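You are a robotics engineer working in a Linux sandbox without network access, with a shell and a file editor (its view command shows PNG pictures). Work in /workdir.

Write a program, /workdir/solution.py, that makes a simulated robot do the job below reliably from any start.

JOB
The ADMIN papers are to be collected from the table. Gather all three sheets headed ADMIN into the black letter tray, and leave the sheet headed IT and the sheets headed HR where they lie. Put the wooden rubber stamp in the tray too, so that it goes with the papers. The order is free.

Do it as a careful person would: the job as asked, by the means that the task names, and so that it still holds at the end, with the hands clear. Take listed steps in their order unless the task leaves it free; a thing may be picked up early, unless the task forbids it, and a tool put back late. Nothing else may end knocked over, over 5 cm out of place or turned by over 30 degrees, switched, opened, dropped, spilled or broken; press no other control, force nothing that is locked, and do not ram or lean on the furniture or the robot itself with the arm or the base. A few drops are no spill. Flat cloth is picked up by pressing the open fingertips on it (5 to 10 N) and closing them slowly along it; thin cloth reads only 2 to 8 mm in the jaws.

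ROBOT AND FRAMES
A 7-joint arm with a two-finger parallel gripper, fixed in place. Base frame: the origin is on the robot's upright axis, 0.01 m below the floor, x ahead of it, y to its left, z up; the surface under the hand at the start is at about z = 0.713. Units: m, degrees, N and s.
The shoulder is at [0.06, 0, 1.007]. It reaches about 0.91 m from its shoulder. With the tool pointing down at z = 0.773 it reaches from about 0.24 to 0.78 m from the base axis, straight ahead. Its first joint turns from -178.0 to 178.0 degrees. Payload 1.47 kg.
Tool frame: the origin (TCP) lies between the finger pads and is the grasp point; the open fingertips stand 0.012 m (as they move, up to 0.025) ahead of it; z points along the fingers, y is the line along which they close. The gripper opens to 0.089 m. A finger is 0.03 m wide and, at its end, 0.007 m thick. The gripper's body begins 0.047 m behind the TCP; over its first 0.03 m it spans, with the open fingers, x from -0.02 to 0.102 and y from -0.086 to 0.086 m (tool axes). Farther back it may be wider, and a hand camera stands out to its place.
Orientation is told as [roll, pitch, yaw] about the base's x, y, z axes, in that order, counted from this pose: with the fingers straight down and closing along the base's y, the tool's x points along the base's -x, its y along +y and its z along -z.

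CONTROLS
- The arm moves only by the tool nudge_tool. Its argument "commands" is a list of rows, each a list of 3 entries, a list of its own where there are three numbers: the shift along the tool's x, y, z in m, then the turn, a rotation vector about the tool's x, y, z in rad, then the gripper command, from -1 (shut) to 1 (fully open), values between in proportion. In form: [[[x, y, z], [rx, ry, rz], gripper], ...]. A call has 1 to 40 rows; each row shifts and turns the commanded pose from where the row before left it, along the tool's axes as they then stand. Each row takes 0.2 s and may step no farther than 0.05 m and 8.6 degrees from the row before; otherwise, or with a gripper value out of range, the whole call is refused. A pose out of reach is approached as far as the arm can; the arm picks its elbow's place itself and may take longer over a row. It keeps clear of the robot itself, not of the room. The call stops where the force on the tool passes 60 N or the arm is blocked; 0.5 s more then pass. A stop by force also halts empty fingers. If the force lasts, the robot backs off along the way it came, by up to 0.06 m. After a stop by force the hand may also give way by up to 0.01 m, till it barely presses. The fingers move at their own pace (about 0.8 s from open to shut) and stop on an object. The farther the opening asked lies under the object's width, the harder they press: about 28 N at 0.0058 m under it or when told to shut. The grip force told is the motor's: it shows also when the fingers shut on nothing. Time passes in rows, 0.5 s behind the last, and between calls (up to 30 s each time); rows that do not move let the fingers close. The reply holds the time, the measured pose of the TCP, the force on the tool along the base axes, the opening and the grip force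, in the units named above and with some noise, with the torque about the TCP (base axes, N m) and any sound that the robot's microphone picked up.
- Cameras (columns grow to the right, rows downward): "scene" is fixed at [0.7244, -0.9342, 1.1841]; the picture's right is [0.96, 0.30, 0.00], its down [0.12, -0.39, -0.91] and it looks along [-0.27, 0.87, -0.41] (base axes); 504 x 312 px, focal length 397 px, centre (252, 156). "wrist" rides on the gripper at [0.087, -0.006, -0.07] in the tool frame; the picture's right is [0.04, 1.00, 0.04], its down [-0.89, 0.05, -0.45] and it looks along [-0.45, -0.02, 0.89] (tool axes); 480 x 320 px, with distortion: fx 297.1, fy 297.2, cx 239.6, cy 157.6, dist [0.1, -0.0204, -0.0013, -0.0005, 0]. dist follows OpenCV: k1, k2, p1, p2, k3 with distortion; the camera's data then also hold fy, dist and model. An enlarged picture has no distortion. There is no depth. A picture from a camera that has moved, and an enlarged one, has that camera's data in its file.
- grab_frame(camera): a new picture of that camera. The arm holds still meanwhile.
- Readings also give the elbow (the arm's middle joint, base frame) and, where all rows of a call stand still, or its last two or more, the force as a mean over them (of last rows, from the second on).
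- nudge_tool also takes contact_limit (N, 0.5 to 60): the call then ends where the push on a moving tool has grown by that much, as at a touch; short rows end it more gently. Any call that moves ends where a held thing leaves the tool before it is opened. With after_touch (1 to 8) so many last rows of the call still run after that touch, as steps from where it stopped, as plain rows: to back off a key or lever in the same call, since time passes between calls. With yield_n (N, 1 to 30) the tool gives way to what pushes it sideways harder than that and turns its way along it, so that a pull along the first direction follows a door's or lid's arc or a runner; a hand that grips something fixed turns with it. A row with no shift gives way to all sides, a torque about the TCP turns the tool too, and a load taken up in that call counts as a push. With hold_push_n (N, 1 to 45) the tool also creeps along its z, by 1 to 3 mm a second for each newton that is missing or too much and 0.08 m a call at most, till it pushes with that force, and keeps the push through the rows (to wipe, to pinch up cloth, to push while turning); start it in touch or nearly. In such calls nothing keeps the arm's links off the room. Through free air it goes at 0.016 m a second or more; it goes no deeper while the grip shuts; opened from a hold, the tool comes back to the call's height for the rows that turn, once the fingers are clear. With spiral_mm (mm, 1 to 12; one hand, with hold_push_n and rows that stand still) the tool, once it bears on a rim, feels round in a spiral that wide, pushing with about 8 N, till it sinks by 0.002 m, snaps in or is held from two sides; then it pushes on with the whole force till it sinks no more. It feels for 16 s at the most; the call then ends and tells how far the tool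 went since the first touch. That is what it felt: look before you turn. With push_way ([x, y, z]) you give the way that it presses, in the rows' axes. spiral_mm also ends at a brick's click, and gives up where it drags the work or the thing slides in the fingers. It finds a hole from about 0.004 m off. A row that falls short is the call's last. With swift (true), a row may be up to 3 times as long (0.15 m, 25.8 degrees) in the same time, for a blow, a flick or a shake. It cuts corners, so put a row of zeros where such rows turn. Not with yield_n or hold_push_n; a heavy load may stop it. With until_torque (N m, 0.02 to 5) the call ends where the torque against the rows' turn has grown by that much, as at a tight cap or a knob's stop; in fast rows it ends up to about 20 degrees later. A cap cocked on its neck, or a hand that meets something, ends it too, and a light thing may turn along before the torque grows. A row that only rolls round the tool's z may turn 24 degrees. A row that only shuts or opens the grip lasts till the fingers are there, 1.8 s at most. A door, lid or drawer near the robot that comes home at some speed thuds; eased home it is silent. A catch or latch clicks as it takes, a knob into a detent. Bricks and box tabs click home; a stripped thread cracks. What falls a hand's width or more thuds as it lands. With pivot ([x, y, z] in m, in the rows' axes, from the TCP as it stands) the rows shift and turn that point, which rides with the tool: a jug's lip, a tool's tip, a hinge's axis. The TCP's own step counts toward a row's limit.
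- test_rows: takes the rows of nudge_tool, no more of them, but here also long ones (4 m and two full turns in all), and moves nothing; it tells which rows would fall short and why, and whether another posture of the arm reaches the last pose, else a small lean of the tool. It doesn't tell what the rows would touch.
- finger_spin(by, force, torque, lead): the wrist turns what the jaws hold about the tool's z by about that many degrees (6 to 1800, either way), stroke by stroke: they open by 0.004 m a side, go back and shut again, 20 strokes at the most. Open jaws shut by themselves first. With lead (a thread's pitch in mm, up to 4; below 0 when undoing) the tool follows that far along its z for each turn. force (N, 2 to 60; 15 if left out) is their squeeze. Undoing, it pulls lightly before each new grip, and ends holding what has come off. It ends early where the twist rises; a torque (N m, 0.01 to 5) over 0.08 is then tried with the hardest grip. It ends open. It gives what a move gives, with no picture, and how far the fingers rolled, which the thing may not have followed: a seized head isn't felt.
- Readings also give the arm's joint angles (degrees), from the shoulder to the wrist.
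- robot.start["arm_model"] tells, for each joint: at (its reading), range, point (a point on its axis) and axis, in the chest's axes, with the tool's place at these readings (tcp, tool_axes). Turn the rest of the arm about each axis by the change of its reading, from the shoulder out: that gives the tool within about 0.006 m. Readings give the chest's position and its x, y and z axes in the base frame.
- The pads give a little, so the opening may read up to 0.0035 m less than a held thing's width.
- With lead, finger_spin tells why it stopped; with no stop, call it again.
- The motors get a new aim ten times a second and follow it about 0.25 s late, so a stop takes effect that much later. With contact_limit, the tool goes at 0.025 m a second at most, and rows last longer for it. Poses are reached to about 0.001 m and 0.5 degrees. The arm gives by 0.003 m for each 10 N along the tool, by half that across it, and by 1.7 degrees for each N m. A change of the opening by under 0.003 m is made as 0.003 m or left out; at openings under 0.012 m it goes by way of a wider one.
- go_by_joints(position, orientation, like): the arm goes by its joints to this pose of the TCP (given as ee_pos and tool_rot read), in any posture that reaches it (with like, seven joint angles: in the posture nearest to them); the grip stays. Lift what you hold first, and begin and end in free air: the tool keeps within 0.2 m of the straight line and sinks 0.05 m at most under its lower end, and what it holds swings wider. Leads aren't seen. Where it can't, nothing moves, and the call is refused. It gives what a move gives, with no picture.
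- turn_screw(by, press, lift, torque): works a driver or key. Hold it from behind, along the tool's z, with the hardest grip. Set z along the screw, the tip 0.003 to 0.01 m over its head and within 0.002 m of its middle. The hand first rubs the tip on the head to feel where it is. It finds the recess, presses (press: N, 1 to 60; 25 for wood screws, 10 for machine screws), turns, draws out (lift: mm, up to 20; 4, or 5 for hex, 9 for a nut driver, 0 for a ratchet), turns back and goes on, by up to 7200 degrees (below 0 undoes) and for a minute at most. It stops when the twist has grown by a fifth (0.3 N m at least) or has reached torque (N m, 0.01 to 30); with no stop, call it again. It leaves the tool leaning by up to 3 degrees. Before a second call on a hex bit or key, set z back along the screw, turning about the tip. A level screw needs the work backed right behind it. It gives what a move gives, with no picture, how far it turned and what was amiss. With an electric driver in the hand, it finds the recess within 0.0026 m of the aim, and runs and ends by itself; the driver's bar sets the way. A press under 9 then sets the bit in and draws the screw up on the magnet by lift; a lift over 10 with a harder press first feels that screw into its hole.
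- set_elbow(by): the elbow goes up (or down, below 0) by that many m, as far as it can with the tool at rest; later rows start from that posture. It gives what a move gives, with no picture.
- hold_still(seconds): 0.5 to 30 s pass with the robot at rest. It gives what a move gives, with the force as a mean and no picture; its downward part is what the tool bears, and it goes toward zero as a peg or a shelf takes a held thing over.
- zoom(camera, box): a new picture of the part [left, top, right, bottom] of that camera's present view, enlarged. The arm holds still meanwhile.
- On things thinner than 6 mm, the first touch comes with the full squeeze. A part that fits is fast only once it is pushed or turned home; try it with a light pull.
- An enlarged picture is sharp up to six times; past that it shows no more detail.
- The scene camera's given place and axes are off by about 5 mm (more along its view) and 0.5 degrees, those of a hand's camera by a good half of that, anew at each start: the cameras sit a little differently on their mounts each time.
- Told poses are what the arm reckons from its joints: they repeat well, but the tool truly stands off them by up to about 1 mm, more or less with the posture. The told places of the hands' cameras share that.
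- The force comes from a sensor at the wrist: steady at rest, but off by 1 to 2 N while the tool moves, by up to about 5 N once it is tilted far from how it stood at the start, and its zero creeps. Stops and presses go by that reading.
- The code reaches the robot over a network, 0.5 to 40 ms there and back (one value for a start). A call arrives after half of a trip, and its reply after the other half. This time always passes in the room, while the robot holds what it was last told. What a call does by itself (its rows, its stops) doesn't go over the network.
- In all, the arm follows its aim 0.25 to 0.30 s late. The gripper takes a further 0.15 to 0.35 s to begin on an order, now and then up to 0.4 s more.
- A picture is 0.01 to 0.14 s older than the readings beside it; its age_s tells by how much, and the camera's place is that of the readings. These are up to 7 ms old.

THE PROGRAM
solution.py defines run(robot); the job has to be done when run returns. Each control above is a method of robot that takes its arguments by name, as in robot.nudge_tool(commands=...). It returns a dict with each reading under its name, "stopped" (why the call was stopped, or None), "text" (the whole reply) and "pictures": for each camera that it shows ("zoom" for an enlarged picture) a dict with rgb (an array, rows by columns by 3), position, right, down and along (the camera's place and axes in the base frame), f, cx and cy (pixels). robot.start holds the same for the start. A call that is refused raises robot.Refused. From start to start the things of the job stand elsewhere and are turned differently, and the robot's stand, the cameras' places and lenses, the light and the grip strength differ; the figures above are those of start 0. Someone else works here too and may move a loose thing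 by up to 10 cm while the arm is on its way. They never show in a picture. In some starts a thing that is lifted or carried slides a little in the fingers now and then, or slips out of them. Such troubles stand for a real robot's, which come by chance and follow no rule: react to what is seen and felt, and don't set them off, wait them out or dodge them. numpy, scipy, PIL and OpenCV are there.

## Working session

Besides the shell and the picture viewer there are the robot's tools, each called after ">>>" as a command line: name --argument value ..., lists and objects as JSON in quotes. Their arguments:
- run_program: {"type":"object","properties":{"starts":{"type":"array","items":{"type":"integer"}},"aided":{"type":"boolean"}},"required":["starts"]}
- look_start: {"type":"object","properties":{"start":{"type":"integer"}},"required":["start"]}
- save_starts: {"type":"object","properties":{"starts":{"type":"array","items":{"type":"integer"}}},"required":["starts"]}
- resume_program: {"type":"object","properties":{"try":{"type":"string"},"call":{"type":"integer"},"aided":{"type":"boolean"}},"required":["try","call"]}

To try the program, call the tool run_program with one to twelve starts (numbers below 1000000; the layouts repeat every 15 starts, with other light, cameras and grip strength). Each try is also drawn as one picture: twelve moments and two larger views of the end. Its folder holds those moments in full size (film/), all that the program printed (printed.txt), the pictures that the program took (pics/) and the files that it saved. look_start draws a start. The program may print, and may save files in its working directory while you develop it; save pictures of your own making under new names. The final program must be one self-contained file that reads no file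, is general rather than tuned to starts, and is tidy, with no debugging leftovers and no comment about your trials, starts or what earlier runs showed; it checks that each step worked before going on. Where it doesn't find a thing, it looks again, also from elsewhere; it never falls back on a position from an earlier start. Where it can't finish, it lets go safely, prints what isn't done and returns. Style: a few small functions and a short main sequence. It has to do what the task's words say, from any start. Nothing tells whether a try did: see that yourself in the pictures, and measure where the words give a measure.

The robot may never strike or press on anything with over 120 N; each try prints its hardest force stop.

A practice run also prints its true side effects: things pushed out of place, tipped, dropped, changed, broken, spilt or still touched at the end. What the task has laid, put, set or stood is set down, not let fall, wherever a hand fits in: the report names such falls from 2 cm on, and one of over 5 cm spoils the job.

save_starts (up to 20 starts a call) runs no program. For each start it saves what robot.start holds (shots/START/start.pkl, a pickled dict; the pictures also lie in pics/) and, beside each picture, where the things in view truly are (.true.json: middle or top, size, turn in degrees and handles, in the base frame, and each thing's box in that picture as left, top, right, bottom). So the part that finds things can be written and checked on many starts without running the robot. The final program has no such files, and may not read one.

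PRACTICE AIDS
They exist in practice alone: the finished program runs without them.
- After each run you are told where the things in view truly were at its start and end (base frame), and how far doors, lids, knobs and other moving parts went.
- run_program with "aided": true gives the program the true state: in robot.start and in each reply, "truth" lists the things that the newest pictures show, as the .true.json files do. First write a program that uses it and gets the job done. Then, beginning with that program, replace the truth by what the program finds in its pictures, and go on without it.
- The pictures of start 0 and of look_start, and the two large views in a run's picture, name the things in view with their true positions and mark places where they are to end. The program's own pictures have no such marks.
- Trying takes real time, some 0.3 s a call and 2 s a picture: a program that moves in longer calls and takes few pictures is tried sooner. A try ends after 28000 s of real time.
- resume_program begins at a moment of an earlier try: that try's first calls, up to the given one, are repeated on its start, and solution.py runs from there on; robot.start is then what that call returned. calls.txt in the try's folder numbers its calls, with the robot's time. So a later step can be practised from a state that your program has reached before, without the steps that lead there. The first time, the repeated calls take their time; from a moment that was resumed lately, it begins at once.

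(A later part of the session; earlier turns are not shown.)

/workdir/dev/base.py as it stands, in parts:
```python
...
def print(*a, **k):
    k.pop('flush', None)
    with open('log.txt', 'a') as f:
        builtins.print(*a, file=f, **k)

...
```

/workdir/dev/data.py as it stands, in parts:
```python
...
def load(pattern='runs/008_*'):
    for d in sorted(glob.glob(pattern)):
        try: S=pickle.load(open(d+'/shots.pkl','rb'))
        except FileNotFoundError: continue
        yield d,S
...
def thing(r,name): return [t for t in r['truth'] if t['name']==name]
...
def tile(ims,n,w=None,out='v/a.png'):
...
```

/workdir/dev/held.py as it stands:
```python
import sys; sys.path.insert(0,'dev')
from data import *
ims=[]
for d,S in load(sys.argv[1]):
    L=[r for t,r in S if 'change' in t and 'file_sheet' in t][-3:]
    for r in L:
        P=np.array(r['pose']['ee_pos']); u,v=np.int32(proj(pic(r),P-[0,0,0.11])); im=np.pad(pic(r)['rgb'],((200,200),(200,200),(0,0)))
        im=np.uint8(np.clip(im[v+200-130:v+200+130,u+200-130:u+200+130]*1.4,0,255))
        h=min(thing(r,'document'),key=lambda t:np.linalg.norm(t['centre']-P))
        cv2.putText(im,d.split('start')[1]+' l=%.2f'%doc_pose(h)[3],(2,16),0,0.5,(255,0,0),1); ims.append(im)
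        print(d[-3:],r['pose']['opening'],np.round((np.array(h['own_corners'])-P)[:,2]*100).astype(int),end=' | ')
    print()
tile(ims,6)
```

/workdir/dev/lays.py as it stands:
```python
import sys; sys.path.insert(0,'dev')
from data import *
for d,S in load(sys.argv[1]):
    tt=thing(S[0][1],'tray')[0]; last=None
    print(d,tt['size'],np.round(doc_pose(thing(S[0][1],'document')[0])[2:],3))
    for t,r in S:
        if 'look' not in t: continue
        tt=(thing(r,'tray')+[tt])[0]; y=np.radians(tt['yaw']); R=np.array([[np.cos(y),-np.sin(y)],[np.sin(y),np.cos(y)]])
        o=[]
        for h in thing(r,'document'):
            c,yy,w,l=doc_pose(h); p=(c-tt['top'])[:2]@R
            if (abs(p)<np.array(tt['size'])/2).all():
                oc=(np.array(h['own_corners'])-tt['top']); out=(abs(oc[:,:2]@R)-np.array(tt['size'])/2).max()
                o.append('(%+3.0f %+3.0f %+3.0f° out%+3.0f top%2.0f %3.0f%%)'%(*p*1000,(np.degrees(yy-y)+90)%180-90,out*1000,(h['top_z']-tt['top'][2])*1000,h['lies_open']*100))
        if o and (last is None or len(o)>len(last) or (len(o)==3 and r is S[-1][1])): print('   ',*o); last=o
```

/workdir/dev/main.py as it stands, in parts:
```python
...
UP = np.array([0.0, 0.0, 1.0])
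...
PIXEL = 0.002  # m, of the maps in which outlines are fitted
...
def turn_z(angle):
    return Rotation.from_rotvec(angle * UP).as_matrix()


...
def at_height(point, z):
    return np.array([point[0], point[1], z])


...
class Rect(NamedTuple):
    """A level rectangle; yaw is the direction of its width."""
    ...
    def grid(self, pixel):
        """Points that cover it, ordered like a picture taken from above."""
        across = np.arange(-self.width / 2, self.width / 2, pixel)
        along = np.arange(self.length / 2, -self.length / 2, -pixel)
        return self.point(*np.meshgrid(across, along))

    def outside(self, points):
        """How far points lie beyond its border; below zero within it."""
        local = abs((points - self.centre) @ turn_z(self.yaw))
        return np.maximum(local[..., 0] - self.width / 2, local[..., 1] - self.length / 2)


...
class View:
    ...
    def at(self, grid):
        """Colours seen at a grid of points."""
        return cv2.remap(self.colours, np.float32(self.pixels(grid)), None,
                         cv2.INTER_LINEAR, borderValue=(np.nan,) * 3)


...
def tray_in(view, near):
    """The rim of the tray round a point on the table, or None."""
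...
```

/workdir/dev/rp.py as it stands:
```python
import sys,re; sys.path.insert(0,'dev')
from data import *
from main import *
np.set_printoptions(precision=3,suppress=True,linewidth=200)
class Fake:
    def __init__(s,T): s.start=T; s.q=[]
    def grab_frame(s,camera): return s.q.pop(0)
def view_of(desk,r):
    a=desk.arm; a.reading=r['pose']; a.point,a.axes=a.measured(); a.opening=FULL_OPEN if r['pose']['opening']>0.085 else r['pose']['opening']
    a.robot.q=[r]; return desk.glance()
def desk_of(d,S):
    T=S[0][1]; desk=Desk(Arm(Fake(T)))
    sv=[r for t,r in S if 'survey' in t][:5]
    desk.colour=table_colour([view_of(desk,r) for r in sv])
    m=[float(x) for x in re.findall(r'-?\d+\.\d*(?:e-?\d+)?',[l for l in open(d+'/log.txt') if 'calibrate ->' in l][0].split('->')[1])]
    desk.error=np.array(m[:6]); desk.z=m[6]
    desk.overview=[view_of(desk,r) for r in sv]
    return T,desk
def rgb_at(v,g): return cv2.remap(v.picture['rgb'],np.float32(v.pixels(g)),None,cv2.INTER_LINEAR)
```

>>> run_program --starts '[105,155,136,109,3003,4011,5018,6009,7015,8021]' --aided true

```text
start 105: the program ran to its end; ended at 195 s after 110 calls; force stops 0; side effects: none; picture: runs/013_start105/film.png
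truly, at the start (base frame, m): document middle [0.459, 0.059, 0.713], its own corners [[0.419, -0.106, 0.713], [0.602, -0.033, 0.713], [0.498, 0.225, 0.715], [0.316, 0.152, 0.714]], 100% lying open; tray top [0.516, -0.28, 0.716], turned 90.0 degrees; document middle [0.544, 0.078, 0.714], its own corners [[0.505, -0.087, 0.714], [0.687, -0.013, 0.713], [0.582, 0.244, 0.714], [0.4, 0.17, 0.714]], 100% lying open; document middle [0.627, 0.098, 0.713], its own corners [[0.577, -0.065, 0.713], [0.763, -0.004, 0.718], [0.677, 0.26, 0.715], [0.49, 0.199, 0.713]], 100% lying open; rubber stamp middle [0.317, -0.114, 0.749], turned 107.0 degrees; letter tray middle [0.516, -0.28, 0.744], turned 90.0 degrees; pen pot middle [0.319, -0.632, 0.759], turned -115.0 degrees
truly, at the end (base frame, m): document middle [0.489, -0.28, 0.721], its own corners [[0.355, -0.179, 0.725], [0.354, -0.375, 0.735], [0.622, -0.38, 0.725], [0.625, -0.184, 0.718]], 100% lying open; tray top [0.516, -0.28, 0.716], turned 90.0 degrees; document middle [0.489, -0.281, 0.72], its own corners [[0.355, -0.179, 0.724], [0.354, -0.376, 0.734], [0.623, -0.381, 0.72], [0.625, -0.185, 0.717]], 100% lying open; document middle [0.509, -0.274, 0.731], its own corners [[0.403, -0.167, 0.724], [0.378, -0.361, 0.73], [0.646, -0.361, 0.729], [0.615, -0.168, 0.721]], 90% lying open; rubber stamp middle [0.455, -0.281, 0.756], turned 94.0 degrees; letter tray middle [0.516, -0.28, 0.744], turned 90.0 degrees
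truly, parts that move: punch lever turns from 0 (shut) to 30 (open) degrees: -0 at the start, -0 to -0 on the way, -0 at the end; black clip jaw turns from 0 (shut) to 30 (open) degrees: -0 at the start, -0 to -0 on the way, -0 at the end

start 155: the program ran to its end; ended at 207 s after 110 calls; force stops 0; side effects: none; picture: runs/013_start155/film.png
truly, at the start (base frame, m): document middle [0.476, 0.012, 0.71], its own corners [[0.439, -0.154, 0.71], [0.621, -0.079, 0.71], [0.514, 0.179, 0.712], [0.332, 0.104, 0.711]], 100% lying open; tray top [0.608, -0.42, 0.714], turned 85.0 degrees; document middle [0.561, 0.033, 0.711], its own corners [[0.524, -0.134, 0.711], [0.706, -0.058, 0.71], [0.598, 0.2, 0.711], [0.416, 0.123, 0.711]], 100% lying open; document middle [0.645, 0.053, 0.71], its own corners [[0.596, -0.111, 0.71], [0.783, -0.047, 0.715], [0.693, 0.217, 0.713], [0.506, 0.154, 0.71]], 100% lying open; rubber stamp middle [0.388, -0.236, 0.746], turned 115.0 degrees
truly, at the end (base frame, m): document middle [0.587, -0.418, 0.717], its own corners [[0.463, -0.307, 0.715], [0.444, -0.503, 0.719], [0.717, -0.525, 0.716], [0.726, -0.328, 0.715]], 100% lying open; tray top [0.608, -0.42, 0.714], turned 85.0 degrees; document middle [0.586, -0.423, 0.715], its own corners [[0.458, -0.315, 0.715], [0.444, -0.512, 0.714], [0.715, -0.531, 0.714], [0.729, -0.334, 0.714]], 100% lying open; document middle [0.6, -0.419, 0.721], its own corners [[0.468, -0.323, 0.715], [0.475, -0.52, 0.72], [0.731, -0.515, 0.716], [0.727, -0.318, 0.715]], 96% lying open; rubber stamp middle [0.544, -0.413, 0.752], turned 102.0 degrees; letter tray middle [0.608, -0.42, 0.742], turned 85.0 degrees; punch lever middle [0.571, -0.661, 0.771],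 turned to -0.0 degrees (shut 0.0, open 30.0); hole punch middle [0.565, -0.654, 0.732], turned -142.0 degrees
truly, parts that move: punch lever turns from 0 (shut) to 30 (open) degrees: -0 at the start, -0 to -0 on the way, -0 at the end; one key slides from 0 (shut) to 2 (open) mm: -0 at the start, -0 to -0 on the way, -0 at the end; silver clip jaw turns from 0 (shut) to 30 (open) degrees: -0 at the start, -0 to -0 on the way, -0 at the end; four key slides from 0 (shut) to 2 (open) mm: -0 at the start, -0 to -0 on the way, -0 at the end; equals key slides from 0 (shut) to 2 (open) mm: -0 at the start, -0 to -0 on the way, -0 at the end; seven key slides from 0 (shut) to 2 (open) mm: -0 at the start, -0 to -0 on the way, -0 at the end; five key slides from 0 (shut) to 2 (open) mm: -0 at the start, -0 to -0 on the way, -0 at the end; three key slides from 0 (shut) to 2 (open) mm: -0 at the start, -0 to -0 on the way, -0 at the end

start 136: the program ran to its end; ended at 206 s after 110 calls; force stops 0; side effects: none; picture: runs/013_start136/film.png
truly, at the start (base frame, m): document middle [0.447, -0.022, 0.772], its own corners [[0.401, -0.203, 0.772], [0.602, -0.125, 0.772], [0.492, 0.159, 0.775], [0.291, 0.081, 0.773]], 100% lying open; tray top [0.56, -0.484, 0.776], turned -173.0 degrees; document middle [0.54, -0.002, 0.773], its own corners [[0.495, -0.183, 0.773], [0.696, -0.105, 0.772], [0.585, 0.179, 0.773], [0.384, 0.101, 0.773]], 100% lying open; document middle [0.631, 0.018, 0.772], its own corners [[0.574, -0.16, 0.772], [0.78, -0.094, 0.778], [0.688, 0.196, 0.775], [0.483, 0.131, 0.772]], 100% lying open; rubber stamp middle [0.352, -0.31, 0.812], turned 94.0 degrees
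truly, at the end (base frame, m): document middle [0.567, -0.454, 0.778], its own corners [[0.478, -0.617, 0.776], [0.692, -0.59, 0.777], [0.655, -0.293, 0.784], [0.442, -0.318, 0.778]], 100% lying open; tray top [0.559, -0.48, 0.776], turned -173.0 degrees; document middle [0.558, -0.455, 0.777], its own corners [[0.474, -0.62, 0.776], [0.687, -0.588, 0.776], [0.642, -0.29, 0.776], [0.429, -0.323, 0.776]], 100% lying open; document middle [0.565, -0.512, 0.786], its own corners [[0.461, -0.658, 0.776], [0.675, -0.647, 0.788], [0.668, -0.366, 0.792], [0.454, -0.374, 0.777]], 97% lying open; rubber stamp middle [0.551, -0.42, 0.821], turned 98.0 degrees; letter tray middle [0.559, -0.48, 0.807], turned -173.0 degrees
truly, parts that move: punch lever turns from 0 (shut) to 30 (open) degrees: -0 at the start, -0 to -0 on the way, -0 at the end; black clip jaw turns from 0 (shut) to 30 (open) degrees: -0 at the start, -0 to -0 on the way, -0 at the end; silver clip jaw turns from 0 (shut) to 30 (open) degrees: -0 at the start, -0 to -0 on the way, -0 at the end

start 109: the program ran to its end; ended at 199 s after 110 calls; force stops 0; side effects: none; picture: runs/013_start109/film.png
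truly, at the start (base frame, m): document middle [0.479, 0.008, 0.779], its own corners [[0.45, -0.181, 0.778], [0.647, -0.082, 0.779], [0.507, 0.196, 0.781], [0.31, 0.098, 0.779]], 100% lying open; tray top [0.721, -0.322, 0.782], turned -85.0 degrees; document middle [0.572, 0.037, 0.779], its own corners [[0.544, -0.152, 0.78], [0.741, -0.052, 0.779], [0.6, 0.226, 0.779], [0.403, 0.126, 0.779]], 100% lying open; document middle [0.663, 0.067, 0.779], its own corners [[0.623, -0.12, 0.778], [0.825, -0.033, 0.784], [0.704, 0.253, 0.781], [0.501, 0.167, 0.779]], 100% lying open; rubber stamp middle [0.471, -0.414, 0.819], turned 141.0 degrees
truly, at the end (base frame, m): document middle [0.738, -0.322, 0.788], its own corners [[0.576, -0.231, 0.785], [0.603, -0.449, 0.787], [0.899, -0.415, 0.795], [0.876, -0.197, 0.784]], 100% lying open; tray top [0.721, -0.322, 0.782], turned -85.0 degrees; document middle [0.743, -0.322, 0.785], its own corners [[0.584, -0.223, 0.785], [0.603, -0.443, 0.783], [0.902, -0.421, 0.788], [0.885, -0.202, 0.783]], 100% lying open; document middle [0.735, -0.323, 0.792], its own corners [[0.581, -0.221, 0.786], [0.597, -0.44, 0.79], [0.888, -0.426, 0.806], [0.879, -0.208, 0.784]], 99% lying open; rubber stamp middle [0.662, -0.327, 0.825], turned 160.0 degrees; lid middle [0.325, -0.403, 1.005], turned -2.0 degrees; letter tray middle [0.721, -0.322, 0.812], turned -85.0 degrees; water bottle middle [0.325, -0.403, 0.893], turned -2.0 degrees
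truly, parts that move: black clip jaw turns from 0 (shut) to 30 (open) degrees: -0 at the start, -0 to -0 on the way, -0 at the end; silver clip jaw turns from 0 (shut) to 30 (open) degrees: -0 at the start, -0 to -0 on the way, -0 at the end; ink pad lid turns from 0 (shut) to 180 (open) degrees: -0 at the start, -0 to -0 on the way, -0 at the end

start 3003: the program ran to its end; ended at 203 s after 111 calls; force stops 0; side effects: none; picture: runs/013_start3003/film.png
truly, at the start (base frame, m): document middle [0.436, 0.039, 0.704], its own corners [[0.409, -0.127, 0.704], [0.584, -0.042, 0.704], [0.463, 0.206, 0.706], [0.288, 0.121, 0.704]], 100% lying open; tray top [0.674, -0.284, 0.707], turned -175.0 degrees; document middle [0.519, 0.064, 0.705], its own corners [[0.492, -0.103, 0.705], [0.667, -0.016, 0.704], [0.545, 0.231, 0.704], [0.37, 0.145, 0.705]], 100% lying open; document middle [0.6, 0.09, 0.704], its own corners [[0.562, -0.075, 0.703], [0.742, -0.001, 0.709], [0.638, 0.254, 0.706], [0.457, 0.18, 0.704]], 100% lying open; rubber stamp middle [0.417, -0.34, 0.74], turned -128.0 degrees; lid middle [0.332, -0.504, 0.905], turned -108.0 degrees; water bottle middle [0.332, -0.504, 0.805], turned -108.0 degrees
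truly, at the end (base frame, m): document middle [0.672, -0.301, 0.713], its own corners [[0.607, -0.452, 0.708], [0.789, -0.408, 0.732], [0.737, -0.151, 0.712], [0.547, -0.196, 0.709]], 100% lying open; tray top [0.674, -0.284, 0.707], turned -175.0 degrees; document middle [0.675, -0.318, 0.709], its own corners [[0.588, -0.459, 0.708], [0.783, -0.443, 0.708], [0.761, -0.177, 0.708], [0.567, -0.194, 0.708]], 100% lying open; document middle [0.674, -0.302, 0.715], its own corners [[0.599, -0.446, 0.708], [0.788, -0.412, 0.734], [0.749, -0.158, 0.712], [0.557, -0.191, 0.709]], 99% lying open; rubber stamp middle [0.669, -0.225, 0.744], turned -106.0 degrees; letter tray middle [0.674, -0.284, 0.736], turned -175.0 degrees; marker middle [0.855, -0.193, 0.71], turned 12.0 degrees; marker cap middle [0.864, -0.236, 0.71], turned 12.0 degrees; marker middle [0.885, -0.195, 0.71], turned 8.0 degrees; marker cap middle [0.89, -0.239, 0.71], turned 8.0 degrees; marker middle [0.913, -0.184, 0.71], turned 1.0 degrees; marker cap middle [0.913, -0.228, 0.71], turned 1.0 degrees; lid middle [0.332, -0.504, 0.905], turned -108.0 degrees; black clip jaw middle [0.909, -0.311, 0.715], turned to -0.0 degrees (shut 0.0, open 30.0)
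truly, parts that move: black clip jaw turns from 0 (shut) to 30 (open) degrees: -0 at the start, -0 to -0 on the way, -0 at the end; clear key slides from 0 (shut) to 2 (open) mm: -0 at the start, -0 to -0 on the way, -0 at the end; one key slides from 0 (shut) to 2 (open) mm: -0 at the start, -0 to -0 on the way, -0 at the end; four key slides from 0 (shut) to 2 (open) mm: -0 at the start, -0 to -0 on the way, -0 at the end; ink pad lid turns from 0 (shut) to 180 (open) degrees: -0 at the start, -0 to -0 on the way, -0 at the end; punch lever turns from 0 (shut) to 30 (open) degrees: -0 at the start, -0 to -0 on the way, -0 at the end; punch pins slides from 0 (shut) to 8 (open) mm: -0 at the start, -0 to -0 on the way, -0 at the end; zero key slides from 0 (shut) to 2 (open) mm: -0 at the start, -0 to -0 on the way, -0 at the end

start 4011: the program ran to its end; ended at 230 s after 127 calls; force stops 0; side effects: none; picture: runs/013_start4011/film.png
truly, at the start (base frame, m): document middle [0.504, 0.129, 0.772], its own corners [[0.47, -0.056, 0.771], [0.667, 0.035, 0.772], [0.539, 0.314, 0.774], [0.341, 0.223, 0.772]], 100% lying open; tray top [0.711, -0.268, 0.775], turned -5.0 degrees; document middle [0.597, 0.155, 0.772], its own corners [[0.564, -0.03, 0.773], [0.76, 0.062, 0.772], [0.631, 0.34, 0.772], [0.434, 0.248, 0.772]], 100% lying open; document middle [0.688, 0.181, 0.772], its own corners [[0.642, -0.001, 0.771], [0.844, 0.077, 0.777], [0.734, 0.364, 0.774], [0.531, 0.286, 0.771]], 100% lying open; rubber stamp middle [0.328, -0.255, 0.811], turned -6.0 degrees
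truly, at the end (base frame, m): document middle [0.709, -0.264, 0.778], its own corners [[0.588, -0.402, 0.776], [0.805, -0.42, 0.779], [0.829, -0.126, 0.781], [0.613, -0.109, 0.777]], 100% lying open; tray top [0.711, -0.268, 0.775], turned -5.0 degrees; document middle [0.711, -0.266, 0.777], its own corners [[0.591, -0.405, 0.775], [0.808, -0.421, 0.775], [0.831, -0.126, 0.775], [0.614, -0.11, 0.775]], 100% lying open; document middle [0.711, -0.264, 0.779], its own corners [[0.584, -0.395, 0.776], [0.799, -0.422, 0.783], [0.839, -0.134, 0.781], [0.623, -0.105, 0.777]], 100% lying open; rubber stamp middle [0.698, -0.198, 0.792], turned -114.0 degrees; letter tray middle [0.711, -0.268, 0.804], turned -5.0 degrees; lid middle [0.338, -0.415, 0.993], turned -26.0 degrees; marker middle [0.965, -0.139, 0.779], turned 11.0 degrees; marker cap middle [0.974, -0.188, 0.778], turned 10.0 degrees
truly, parts that move: clear key slides from 0 (shut) to 2 (open) mm: -0 at the start, -0 to -0 on the way, -0 at the end; one key slides from 0 (shut) to 2 (open) mm: -0 at the start, -0 to -0 on the way, -0 at the end; punch lever turns from 0 (shut) to 30 (open) degrees: -0 at the start, -0 to -0 on the way, -0 at the end; four key slides from 0 (shut) to 2 (open) mm: -0 at the start, -0 to -0 on the way, -0 at the end; seven key slides from 0 (shut) to 2 (open) mm: -0 at the start, -0 to -0 on the way, -0 at the end; zero key slides from 0 (shut) to 2 (open) mm: -0 at the start, -0 to -0 on the way, -0 at the end; black clip jaw turns from 0 (shut) to 30 (open) degrees: -0 at the start, -0 to -0 on the way, -0 at the end; two key slides from 0 (shut) to 2 (open) mm: -0 at the start, -0 to -0 on the way, -0 at the end
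Setback: the jaws are empty.

start 5018: the program ran to its end; ended at 200 s after 111 calls; force stops 0; side effects: none; picture: runs/013_start5018/film.png
truly, at the start (base frame, m): document middle [0.463, 0.016, 0.73], its own corners [[0.433, -0.158, 0.73], [0.617, -0.07, 0.731], [0.492, 0.19, 0.732], [0.308, 0.102, 0.731]], 100% lying open; tray top [0.692, -0.299, 0.734], turned -173.0 degrees; document middle [0.549, 0.042, 0.731], its own corners [[0.52, -0.133, 0.732], [0.703, -0.044, 0.731], [0.578, 0.216, 0.731], [0.395, 0.127, 0.731]], 100% lying open; document middle [0.634, 0.067, 0.73], its own corners [[0.593, -0.104, 0.73], [0.782, -0.028, 0.736], [0.674, 0.239, 0.733], [0.485, 0.163, 0.73]], 100% lying open; rubber stamp middle [0.408, -0.289, 0.768], turned -131.0 degrees; lid middle [0.317, -0.462, 0.934], turned -144.0 degrees; water bottle middle [0.317, -0.462, 0.833], turned -144.0 degrees; letter tray middle [0.692, -0.299, 0.762], turned -173.0 degrees
truly, at the end (base frame, m): document middle [0.692, -0.301, 0.736], its own corners [[0.609, -0.451, 0.735], [0.811, -0.424, 0.738], [0.774, -0.15, 0.739], [0.573, -0.177, 0.736]], 100% lying open; tray top [0.692, -0.299, 0.734], turned -173.0 degrees; document middle [0.693, -0.301, 0.735], its own corners [[0.611, -0.452, 0.734], [0.813, -0.424, 0.734], [0.775, -0.149, 0.734], [0.574, -0.177, 0.734]], 100% lying open; document middle [0.69, -0.3, 0.737], its own corners [[0.599, -0.444, 0.735], [0.802, -0.429, 0.741], [0.78, -0.153, 0.74], [0.577, -0.173, 0.736]], 100% lying open; rubber stamp middle [0.685, -0.242, 0.773], turned -113.0 degrees; letter tray middle [0.692, -0.299, 0.762], turned -173.0 degrees; marker middle [0.897, -0.229, 0.737], turned 12.0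 degrees; marker cap middle [0.906, -0.275, 0.737], turned 11.0 degrees; marker middle [0.93, -0.232, 0.737], turned 8.0 degrees; lid middle [0.317, -0.462, 0.934], turned -144.0 degrees; black clip jaw middle [0.904, -0.362, 0.742], turned to -0.0 degrees (shut 0.0, open 30.0); marker cap middle [0.935, -0.278, 0.737], turned 7.0 degrees
truly, parts that move: black clip jaw turns from 0 (shut) to 30 (open) degrees: -0 at the start, -0 to -0 on the way, -0 at the end; clear key slides from 0 (shut) to 2 (open) mm: -0 at the start, -0 to -0 on the way, -0 at the end; zero key slides from 0 (shut) to 2 (open) mm: -0 at the start, -0 to -0 on the way, -0 at the end; punch pins slides from 0 (shut) to 8 (open) mm: -0 at the start, -0 to -0 on the way, -0 at the end; punch lever turns from 0 (shut) to 30 (open) degrees: -0 at the start, -0 to -0 on the way, -0 at the end; ink pad lid turns from 0 (shut) to 180 (open) degrees: -0 at the start, -0 to -0 on the way, -0 at the end

start 6009: the program ran to its end; ended at 207 s after 111 calls; force stops 0; side effects: none; picture: runs/013_start6009/film.png
truly, at the start (base frame, m): document middle [0.334, 0.375, 0.774], its own corners [[0.427, 0.213, 0.774], [0.518, 0.409, 0.775], [0.241, 0.537, 0.777], [0.151, 0.341, 0.775]], 100% lying open; tray top [0.681, 0.112, 0.778], turned 53.0 degrees; document middle [0.387, 0.454, 0.775], its own corners [[0.481, 0.293, 0.776], [0.571, 0.489, 0.775], [0.294, 0.616, 0.775], [0.204, 0.42, 0.775]], 100% lying open; document middle [0.439, 0.532, 0.774], its own corners [[0.522, 0.365, 0.774], [0.624, 0.554, 0.78], [0.356, 0.7, 0.777], [0.254, 0.51, 0.774]], 100% lying open; rubber stamp middle [0.507, -0.104, 0.814], turned 139.0 degrees; letter tray middle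 [0.681, 0.112, 0.807], turned 53.0 degrees; lid middle [0.789, -0.268, 0.977], turned -132.0 degrees
truly, at the end (base frame, m): document middle [0.67, 0.112, 0.781], its own corners [[0.718, -0.066, 0.78], [0.855, 0.101, 0.782], [0.617, 0.289, 0.785], [0.487, 0.118, 0.78]], 100% lying open; tray top [0.681, 0.112, 0.778], turned 53.0 degrees; document middle [0.668, 0.111, 0.779], its own corners [[0.721, -0.065, 0.78], [0.853, 0.106, 0.778], [0.612, 0.288, 0.778], [0.484, 0.114, 0.778]], 100% lying open; document middle [0.675, 0.113, 0.784], its own corners [[0.731, -0.057, 0.781], [0.855, 0.119, 0.786], [0.609, 0.282, 0.784], [0.498, 0.097, 0.78]], 99% lying open; rubber stamp middle [0.63, 0.149, 0.82], turned 166.0 degrees; letter tray middle [0.681, 0.112, 0.807], turned 53.0 degrees
truly, parts that move: punch lever turns from 0 (shut) to 30 (open) degrees: -0 at the start, -0 to -0 on the way, -0 at the end; punch pins slides from 0 (shut) to 8 (open) mm: -0 at the start, -0 to -0 on the way, -0 at the end; clear key slides from 0 (shut) to 2 (open) mm: -0 at the start, -0 to -0 on the way, -0 at the end; one key slides from 0 (shut) to 2 (open) mm: -0 at the start, -0 to -0 on the way, -0 at the end; four key slides from 0 (shut) to 2 (open) mm: -0 at the start, -0 to -0 on the way, -0 at the end; seven key slides from 0 (shut) to 2 (open) mm: -0 at the start, -0 to -0 on the way, -0 at the end

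start 7015: the program ran to its end; ended at 212 s after 111 calls; force stops 0; side effects: none; picture: runs/013_start7015/film.png
truly, at the start (base frame, m): document middle [0.367, -0.297, 0.813], its own corners [[0.208, -0.411, 0.813], [0.422, -0.485, 0.813], [0.526, -0.183, 0.815], [0.312, -0.109, 0.813]], 100% lying open; tray top [0.205, -0.737, 0.817], turned 131.0 degrees; document middle [0.456, -0.344, 0.814], its own corners [[0.297, -0.459, 0.814], [0.511, -0.531, 0.813], [0.614, -0.229, 0.813], [0.4, -0.156, 0.813]], 100% lying open; document middle [0.542, -0.389, 0.813], its own corners [[0.377, -0.493, 0.813], [0.585, -0.58, 0.819], [0.708, -0.286, 0.816], [0.5, -0.198, 0.813]], 100% lying open; rubber stamp middle [0.08, -0.508, 0.854], turned 69.0 degrees
truly, at the end (base frame, m): document middle [0.222, -0.727, 0.82], its own corners [[0.029, -0.739, 0.82], [0.172, -0.913, 0.819], [0.415, -0.716, 0.825], [0.272, -0.541, 0.819]], 100% lying open; tray top [0.205, -0.737, 0.817], turned 131.0 degrees; document middle [0.224, -0.727, 0.818], its own corners [[0.031, -0.745, 0.819], [0.179, -0.916, 0.817], [0.417, -0.709, 0.817], [0.268, -0.539, 0.817]], 100% lying open; document middle [0.21, -0.737, 0.823], its own corners [[0.022, -0.768, 0.818], [0.184, -0.926, 0.824], [0.398, -0.702, 0.823], [0.232, -0.549, 0.819]], 100% lying open; rubber stamp middle [0.254, -0.701, 0.864], turned 81.0 degrees; letter tray middle [0.205, -0.737, 0.85], turned 131.0 degrees
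truly, parts that move: punch lever turns from 0 (shut) to 30 (open) degrees: -0 at the start, -0 to -0 on the way, -0 at the end; black clip jaw turns from 0 (shut) to 30 (open) degrees: -0 at the start, -0 to -0 on the way, -0 at the end; one key slides from 0 (shut) to 2 (open) mm: -0 at the start, -0 to -0 on the way, -0 at the end; four key slides from 0 (shut) to 2 (open) mm: -0 at the start, -0 to -0 on the way, -0 at the end; seven key slides from 0 (shut) to 2 (open) mm: -0 at the start, -0 to -0 on the way, -0 at the end; five key slides from 0 (shut) to 2 (open) mm: -0 at the start, -0 to -0 on the way, -0 at the end; eight key slides from 0 (shut) to 2 (open) mm: -0 at the start, -0 to -0 on the way, -0 at the end

start 8021: the program ran to its end; ended at 190 s after 110 calls; force stops 0; side effects: none; picture: runs/013_start8021/film.png
truly, at the start (base frame, m): document middle [0.509, -0.014, 0.687], its own corners [[0.451, -0.172, 0.687], [0.639, -0.122, 0.687], [0.567, 0.144, 0.689], [0.379, 0.093, 0.688]], 100% lying open; tray top [0.529, -0.362, 0.69], turned 150.0 degrees; document middle [0.594, -0.005, 0.688], its own corners [[0.537, -0.164, 0.688], [0.725, -0.112, 0.687], [0.652, 0.153, 0.687], [0.464, 0.102, 0.688]], 100% lying open; document middle [0.679, 0.004, 0.687], its own corners [[0.61, -0.15, 0.687], [0.801, -0.111, 0.692], [0.747, 0.158, 0.69], [0.556, 0.12, 0.687]], 100% lying open; rubber stamp middle [0.326, -0.372, 0.723], turned -68.0 degrees
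truly, at the end (base frame, m): document middle [0.53, -0.357, 0.693], its own corners [[0.379, -0.42, 0.691], [0.547, -0.519, 0.694], [0.681, -0.292, 0.696], [0.514, -0.194, 0.692]], 100% lying open; tray top [0.529, -0.362, 0.69], turned 150.0 degrees; document middle [0.53, -0.355, 0.691], its own corners [[0.378, -0.418, 0.69], [0.544, -0.519, 0.69], [0.683, -0.293, 0.69], [0.517, -0.191, 0.69]], 100% lying open; document middle [0.531, -0.357, 0.694], its own corners [[0.378, -0.414, 0.691], [0.542, -0.519, 0.697], [0.682, -0.296, 0.696], [0.516, -0.196, 0.692]], 100% lying open; rubber stamp middle [0.559, -0.31, 0.727], turned -46.0 degrees; letter tray middle [0.529, -0.362, 0.715], turned 150.0 degrees
truly, parts that move: punch lever turns from 0 (shut) to 30 (open) degrees: -0 at the start, -0 to -0 on the way, -0 at the end; black clip jaw turns from 0 (shut) to 30 (open) degrees: -0 at the start, -0 to -0 on the way, -0 at the end
```

```bash
cd /workdir && python dev/lays.py 'runs/013_*' | awk '/runs/{n=0} {n++} n<=4'; python dev/held.py 'runs/013_*' >/dev/null; grep -n "file_stamp\|stamp\|SETBACK" runs/013_start4011/log.txt | cut -c1-260 | grep -v "grab_frame\|swing" | head -40; grep -h "file_sheet/let_go/rise\|file_sheet/jaws" runs/013_start136/log.txt | cut -c1-200;  grep -h "TRUE tray" runs/013_start136/log.txt; grep -h "spread_sheet/move n=9" runs/013_start136/log.txt | cut -c1-200
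```

```text
runs/013_start105 [0.232, 0.319] [0.197 0.278]
    ( +1  +2  -1° out-15 top26  99%)
    ( -1  +2  -1° out-16 top29 100%) ( -0  +2  +1° out-15 top23 100%)
    ( -1 +32  -3° out +3 top36  99%) ( -0 +32  -3° out +4 top35  99%) (+12  +9  -5° out +1 top61  90%)
runs/013_start109 [0.251, 0.346] [0.22  0.312]
    ( +4  -0  -1° out -9 top28 100%)
    ( -1  +5  -0° out-14 top37  99%) ( +1 +12  -4° out -4 top22 100%)
    ( +2 +17  +2° out -5 top27 100%) ( +3 +22  -1° out +2 top22 100%) ( +1 +13  -2° out-10 top42  99%)
runs/013_start136 [0.258, 0.355] [0.216 0.305]
    ( +0  +2  -2° out-15 top21 100%)
    ( +4 -11  -2° out-13 top38  98%) ( +6 -21  -6° out +2 top15 100%)
    (-10 -30  -1° out -1 top35 100%) ( -1 -31  +1° out +3 top16 100%) ( +1 +27  -7° out +3 top40  96%)
runs/013_start155 [0.241, 0.331] [0.197 0.279]
    ( +3  +2  -2° out-13 top19 100%)
    ( +1 +20  -3° out-11 top34  99%) ( -7 +31  -2° out +2 top20 100%)
    ( +2 +32  -2° out +3 top25 100%) ( -4 +32  -1° out +2 top14 100%) ( +3 +19  +5° out -8 top36  98%)
runs/013_start3003 [0.241, 0.332] [0.195 0.276]
    ( +0  -0  -2° out-19 top21 100%)
    ( +6 +13  +6° out -4 top35  98%) ( +2 +36  -1° out +2 top16 100%)
    ( +5 +17  +7° out -2 top27 100%) ( +2 +34  -0° out +2 top15 100%) ( +2 +18  +4° out-11 top34  99%)
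runs/013_start4011 [0.239, 0.329] [0.217 0.307]
    ( +1  +2  -1° out -6 top23 100%)
    ( +1  +0  -1° out -9 top25 100%) ( +3  -3  -1° out -6 top18 100%)
    ( -3  +4  +0° out -8 top20 100%) ( +0  +2  +0° out-10 top19 100%) ( +0  +4  -3° out -4 top24 100%)
runs/013_start5018 [0.235, 0.324] [0.204 0.288]
    ( -1  +0  -2° out-10 top21  99%)
    ( -1  +1  +2° out-10 top26  99%) ( -1  +4  +1° out-11 top16 100%)
    ( +1  +1  +1° out-13 top18 100%) ( -1  +1  +1° out-12 top18 100%) ( +2  -0  -2° out -8 top21 100%)
runs/013_start6009 [0.243, 0.334] [0.216 0.305]
    ( -0  +2  -1° out-11 top23 100%)
    ( -1 +10  -3° out -6 top38 100%) ( -4 +13  -4° out +1 top15 100%)
    ( -6 +15  -2° out -1 top22 100%) ( -8 +17  -1° out +0 top14 100%) ( -3 +14  +4° out -1 top39  98%)
runs/013_start7015 [0.276, 0.379] [0.226 0.319]
    ( -0  -1  +1° out-23 top24 100%)
    ( -0  -4  -1° out-23 top38 100%) ( -1  -6  +1° out-23 top18 100%)
    ( -3 -32  -1° out -2 top34 100%) ( -3 -32  +1° out -0 top17 100%) ( -0 -21  +6° out -6 top38  99%)
runs/013_start8021 [0.21, 0.289] [0.195 0.275]
    ( +0  +0  -2° out -3 top22 100%)
    ( +2  +0  +1° out -3 top32 100%) ( +2  -7  -3° out +1 top15 100%)
    ( +2  -5  -1° out -5 top21 100%) ( +2  -7  -2° out -2 top17 100%) ( +2  -5  -2° out -2 top25 100%)
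8:[    4]         TRUE rubber stamp [0.328, -0.255, 0.811] yaw -6.0 tilt 0 [0.064, 0.033, 0.081]
146:[  342]      stamp_in -> Knob(centre=([ 0.3272, -0.255 ,  0.8339]), yaw=None)
149:[  346] #97 file_stamp/hover/move n=6 t=171.0 p=[0.3272, -0.2543, 0.9039] r=[0.0, 0.0, 166.3] F=[-0.3, -0.1, -0.1] o=0.0595 J=[-36, -15, -7, 143, -2, 51, -28]  
151:[  350] #99 file_stamp/feel_down n=26 t=176.7 p=[0.3271, -0.2545, 0.8282] r=[0.0, -0.1, 166.3] F=[-0.2, -0.2, -0.4] o=0.0595 J=[-35, -5, -8, 148, -1, 37, -29]  
152:[  352] #100 file_stamp/jaws n=1 t=178.6 p=[0.3275, -0.255, 0.8285] r=[0.0, 0.0, 166.3] F=[-0.22, -0.07, -0.31] o=0.0316 J=[-35, -5, -8, 148, -1, 37, -29]  
153:[  353] #101 file_stamp/rise/move n=5 t=180.1 p=[0.3275, -0.2542, 0.9379] r=[0.0, 0.0, 166.4] F=[-0.5, 0.0, -0.9] o=0.0316 J=[-35, -18, -8, 140, -3, 58, -28]  
154:[  356] #102 file_stamp/move n=15 t=182.6 p=[0.5783, -0.2571, 0.938] r=[0.0, -0.2, -176.4] F=[-0.1, -0.2, -0.2] o=0.0 J=[-28, 22, 2, 92, -1, 65, -29] STOP stopped in row 10: the held thing left the tool; the commanded pose is now the measured one 
155:[  356] SETBACK the jaws are empty
161:[  362]         TRUE rubber stamp [0.473, -0.322, 0.787] yaw -134.0 tilt 89 [0.064, 0.033, 0.081]
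166:[  369]      stamp_in -> Knob(centre=([ 0.4767, -0.328 ,  0.8339]), yaw=None)
169:[  373]      stamp_in -> Knob(centre=([ 0.4877, -0.337 ,  0.7889]), yaw=(2.3973061945813434))
171:[  376] #114 file_stamp/hover/move n=8 t=203.6 p=[0.4873, -0.3372, 0.8591] r=[-0.1, 0.1, 137.3] F=[-0.1, 0.2, 0.0] o=0.0601 J=[-37, 21, -2, 108, 1, 51, 4]  
173:[  380] #116 file_stamp/feel_down n=20 t=208.9 p=[0.488, -0.3373, 0.8006] r=[-0.1, 0.1, 137.3] F=[-0.1, 0.1, -0.1] o=0.0601 J=[-36, 27, -2, 110, 1, 43, 4]  
174:[  382] #117 file_stamp/jaws n=1 t=210.8 p=[0.4877, -0.337, 0.8006] r=[-0.1, 0.1, 137.3] F=[-0.12, 0.13, 0.06] o=0.0324 J=[-36, 27, -2, 110, 1, 43, 4]  
175:[  384] #118 file_stamp/rise/move n=6 t=212.6 p=[0.4877, -0.3364, 0.9383] r=[-0.1, 0.1, 137.2] F=[0.0, 0.1, -0.7] o=0.0324 J=[-36, 15, -3, 102, 1, 62, 4]  
176:[  386] #119 file_stamp/move n=10 t=215.2 p=[0.7157, -0.206, 0.9376] r=[-0.1, -0.1, 158.4] F=[-0.2, 0.1, -0.6] o=0.0324 J=[-19, 52, 4, 45, -3, 83, 5]  
178:[  387]         TRUE rubber stamp [0.696, -0.197, 0.924] yaw -113.0 tilt 89 [0.064, 0.033, 0.081]
179:[  388] #121 file_stamp/move n=4 t=216.7 p=[0.7159, -0.2063, 0.8738] r=[-0.1, 0.0, 158.3] F=[-0.1, 0.1, -0.5] o=0.0324 J=[-19, 52, 4, 56, -3, 73, 6]  
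180:[  400] #122 file_stamp/let_go/feel_down n=25 t=222.5 p=[0.7167, -0.2068, 0.805] r=[-0.1, -0.1, 158.3] F=[0.1, 0.0, 0.6] o=0.0324 J=[-20, 55, 5, 60, -5, 64, 6] STOP stopped in row 25: the force on the tool changed by as much as was asked; the commanded pos
181:[  405] #123 file_stamp/let_go/jaws n=4 t=224.2 p=[0.7164, -0.2068, 0.8047] r=[-0.1, -0.1, 158.3] F=[-0.15, 0.16, 0.05] o=0.0595 J=[-20, 55, 5, 60, -5, 64, 6]  
182:[  407] #124 file_stamp/let_go/rise/move n=12 t=227.1 p=[0.7162, -0.2063, 1.0818] r=[-0.8, 11.0, 158.1] F=[0.0, 0.3, -0.6] o=0.0595 J=[-20, 43, 5, 40, -4, 87, 6]  
183:[  408] #125 file_stamp/let_go/jaws n=1 t=228.5 p=[0.7161, -0.2063, 1.0827] r=[-0.8, 11.0, 158.1] F=[-0.34, 0.22, -0.29] o=0.0888 J=[-19, 43, 5, 39, -4, 87, 6]  
189:[  410]         TRUE rubber stamp [0.698, -0.198, 0.792] yaw -114.0 tilt 90 [0.064, 0.033, 0.081]
190:[  410]      stamp_in -> Knob(centre=([ 0.7152, -0.2066,  0.7889]), yaw=(2.7317746806908225))
[  143] #38 file_sheet/jaws n=6 t=68.5 p=[0.5599, -0.4861, 0.8071] r=[-0.1, -0.2, -173.1] F=[0.25, -0.09, 0.11] o=0.07 J=[-38, 59, -11, 55, 10, 68, -55]  
[  145] #39 file_sheet/let_go/rise/move n=11 t=71.6 p=[0.5595, -0.4858, 1.0811] r=[10.1, 7.9, -172.4] F=[0.0, -0.3, -0.1] o=0.07 J=[-39, 43, -12, 40, 9, 85, -54]  
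[  245] #64 file_sheet/jaws n=6 t=118.3 p=[0.56, -0.4857, 0.8088] r=[0.0, 0.3, -173.3] F=[0.15, -0.26, 0.24] o=0.0695 J=[-36, 58, -15, 56, 14, 67, -57]  
[  247] #65 file_sheet/let_go/rise/move n=11 t=121.2 p=[0.5605, -0.4854, 1.0828] r=[10.1, 7.9, -172.7] F=[0.1, -0.2, 0.2] o=0.0695 J=[-37, 44, -18, 38, 14, 86, -55]  
[  354] #88 file_sheet/jaws n=6 t=166.9 p=[0.562, -0.5037, 0.8094] r=[0.0, -0.2, -173.2] F=[0.29, 0.11, 0.27] o=0.07 J=[-42, 64, -8, 44, 7, 72, -54]  
[  360] #89 file_sheet/let_go/rise/move n=11 t=169.7 p=[0.5623, -0.5036, 1.0829] r=[12.3, 9.6, -172.2] F=[0.2, 0.4, -0.4] o=0.0695 J=[-42, 44, -8, 39, 6, 82, -54]  
[    4]         TRUE tray [0.56, -0.484, 0.776] yaw -173.0 tilt None [0.258, 0.355]
[  363]         TRUE tray [0.559, -0.48, 0.776] yaw -173.0 tilt None [0.258, 0.355]
[  136] #37 file_sheet/spread_sheet/move n=9 t=65.3 p=[0.5601, -0.4862, 0.8076] r=[0.0, -0.1, -173.1] F=[0.1, -0.1, 0.5] o=0.0015 J=[-38, 59, -11, 55, 10, 68, -55]  
[  235] #63 file_sheet/spread_sheet/move n=9 t=115.1 p=[0.5605, -0.4855, 0.8088] r=[0.1, 0.3, -173.3] F=[0.2, -0.3, 0.3] o=0.0015 J=[-36, 58, -15, 56, 14, 67, -57]  
[  337] #87 file_sheet/spread_sheet/move n=9 t=163.7 p=[0.5622, -0.504, 0.8102] r=[0.0, -0.2, -173.2] F=[0.3, -0.2, 0.4] o=0.0015 J=[-42, 64, -8, 44, 7, 72, -54]  
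```

```bash
cd /workdir && cat > dev/t6.py <<'E'
import sys,os; sys.path.insert(0,'dev')
from rp import *
ims=[];E=[]
for d,S in load(sys.argv[1]):
    T,desk=desk_of(d,S); o=[]
    for i,(t,r) in enumerate(S[:-1]):
        if 'watch' in S[i+1][0] and len(o)<4:
            tt=thing(r,'tray')[0]; v=view_of(desk,r); near=at_height(tt['top'],desk.z); tr=tray_in(v,near)
            e=np.array([*((tr.centre-tt['top'])@turn_z(tr.yaw))[:2]*1000,(np.degrees(tr.yaw)-tt['yaw']+90)%180-90,(tr.width-tt['size'][0]*1.05)*1000]); o.append(e); E.append(e)
            if abs(e[:2]).max()>3 or abs(e[3])>6:
                print(d,len(o),e.round(1))
                area=Rect(near+0.065*UP,0,0.6,0.6); g=area.grid(PIXEL); c=v.at(g); im=np.uint8(np.clip(rgb_at(v,g)*1.5,0,255)); m=np.dstack([f(c) for f in (is_black,is_paper,is_table)])*0.7
                m[abs(tr.outside(g))<0.001]=1; ims+=[im,m]
E=np.array(E); print(np.median(E,0),np.percentile(abs(E),[50,90,100],axis=0))
if ims: tile(ims[:8],4)
E
python dev/t6.py 'runs/01[23]*'
```

```text
runs/012_start107 3 [  0.6 -17.8  -0.3  -1.9]
runs/012_start107 4 [ -0.6 -18.   -0.3  -1.8]
runs/012_start125 1 [ 1.   3.2 -0.6 -4.2]
runs/012_start125 2 [ 1.1  3.2 -0.6 -5.1]
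runs/012_start136 4 [ -0.4 -19.9  -0.2  -2.3]
runs/012_start155 4 [ 1.9 19.5 -0.4 -2.2]
runs/013_start136 3 [ -0.2 -19.2  -0.1  -2.3]
runs/013_start155 1 [ 1.6  3.1 -0.5 -1.8]
runs/013_start155 2 [ 1.9  3.1 -0.5 -2.2]
runs/013_start155 3 [ 1.8  3.5 -0.5 -2.7]
runs/013_start155 4 [ 1.7  3.1 -0.6 -1.9]
runs/013_start4011 2 [-0.7 -3.5 -0.1 -6.1]
runs/013_start4011 4 [ 0.  -2.9  0.  -6.2]
[-0.13   0.269 -0.103 -2.263] [[ 0.47   1.027  0.256  2.263]
 [ 1.782  3.167  0.595  3.463]
 [ 2.009 19.907  0.652  6.231]]
```

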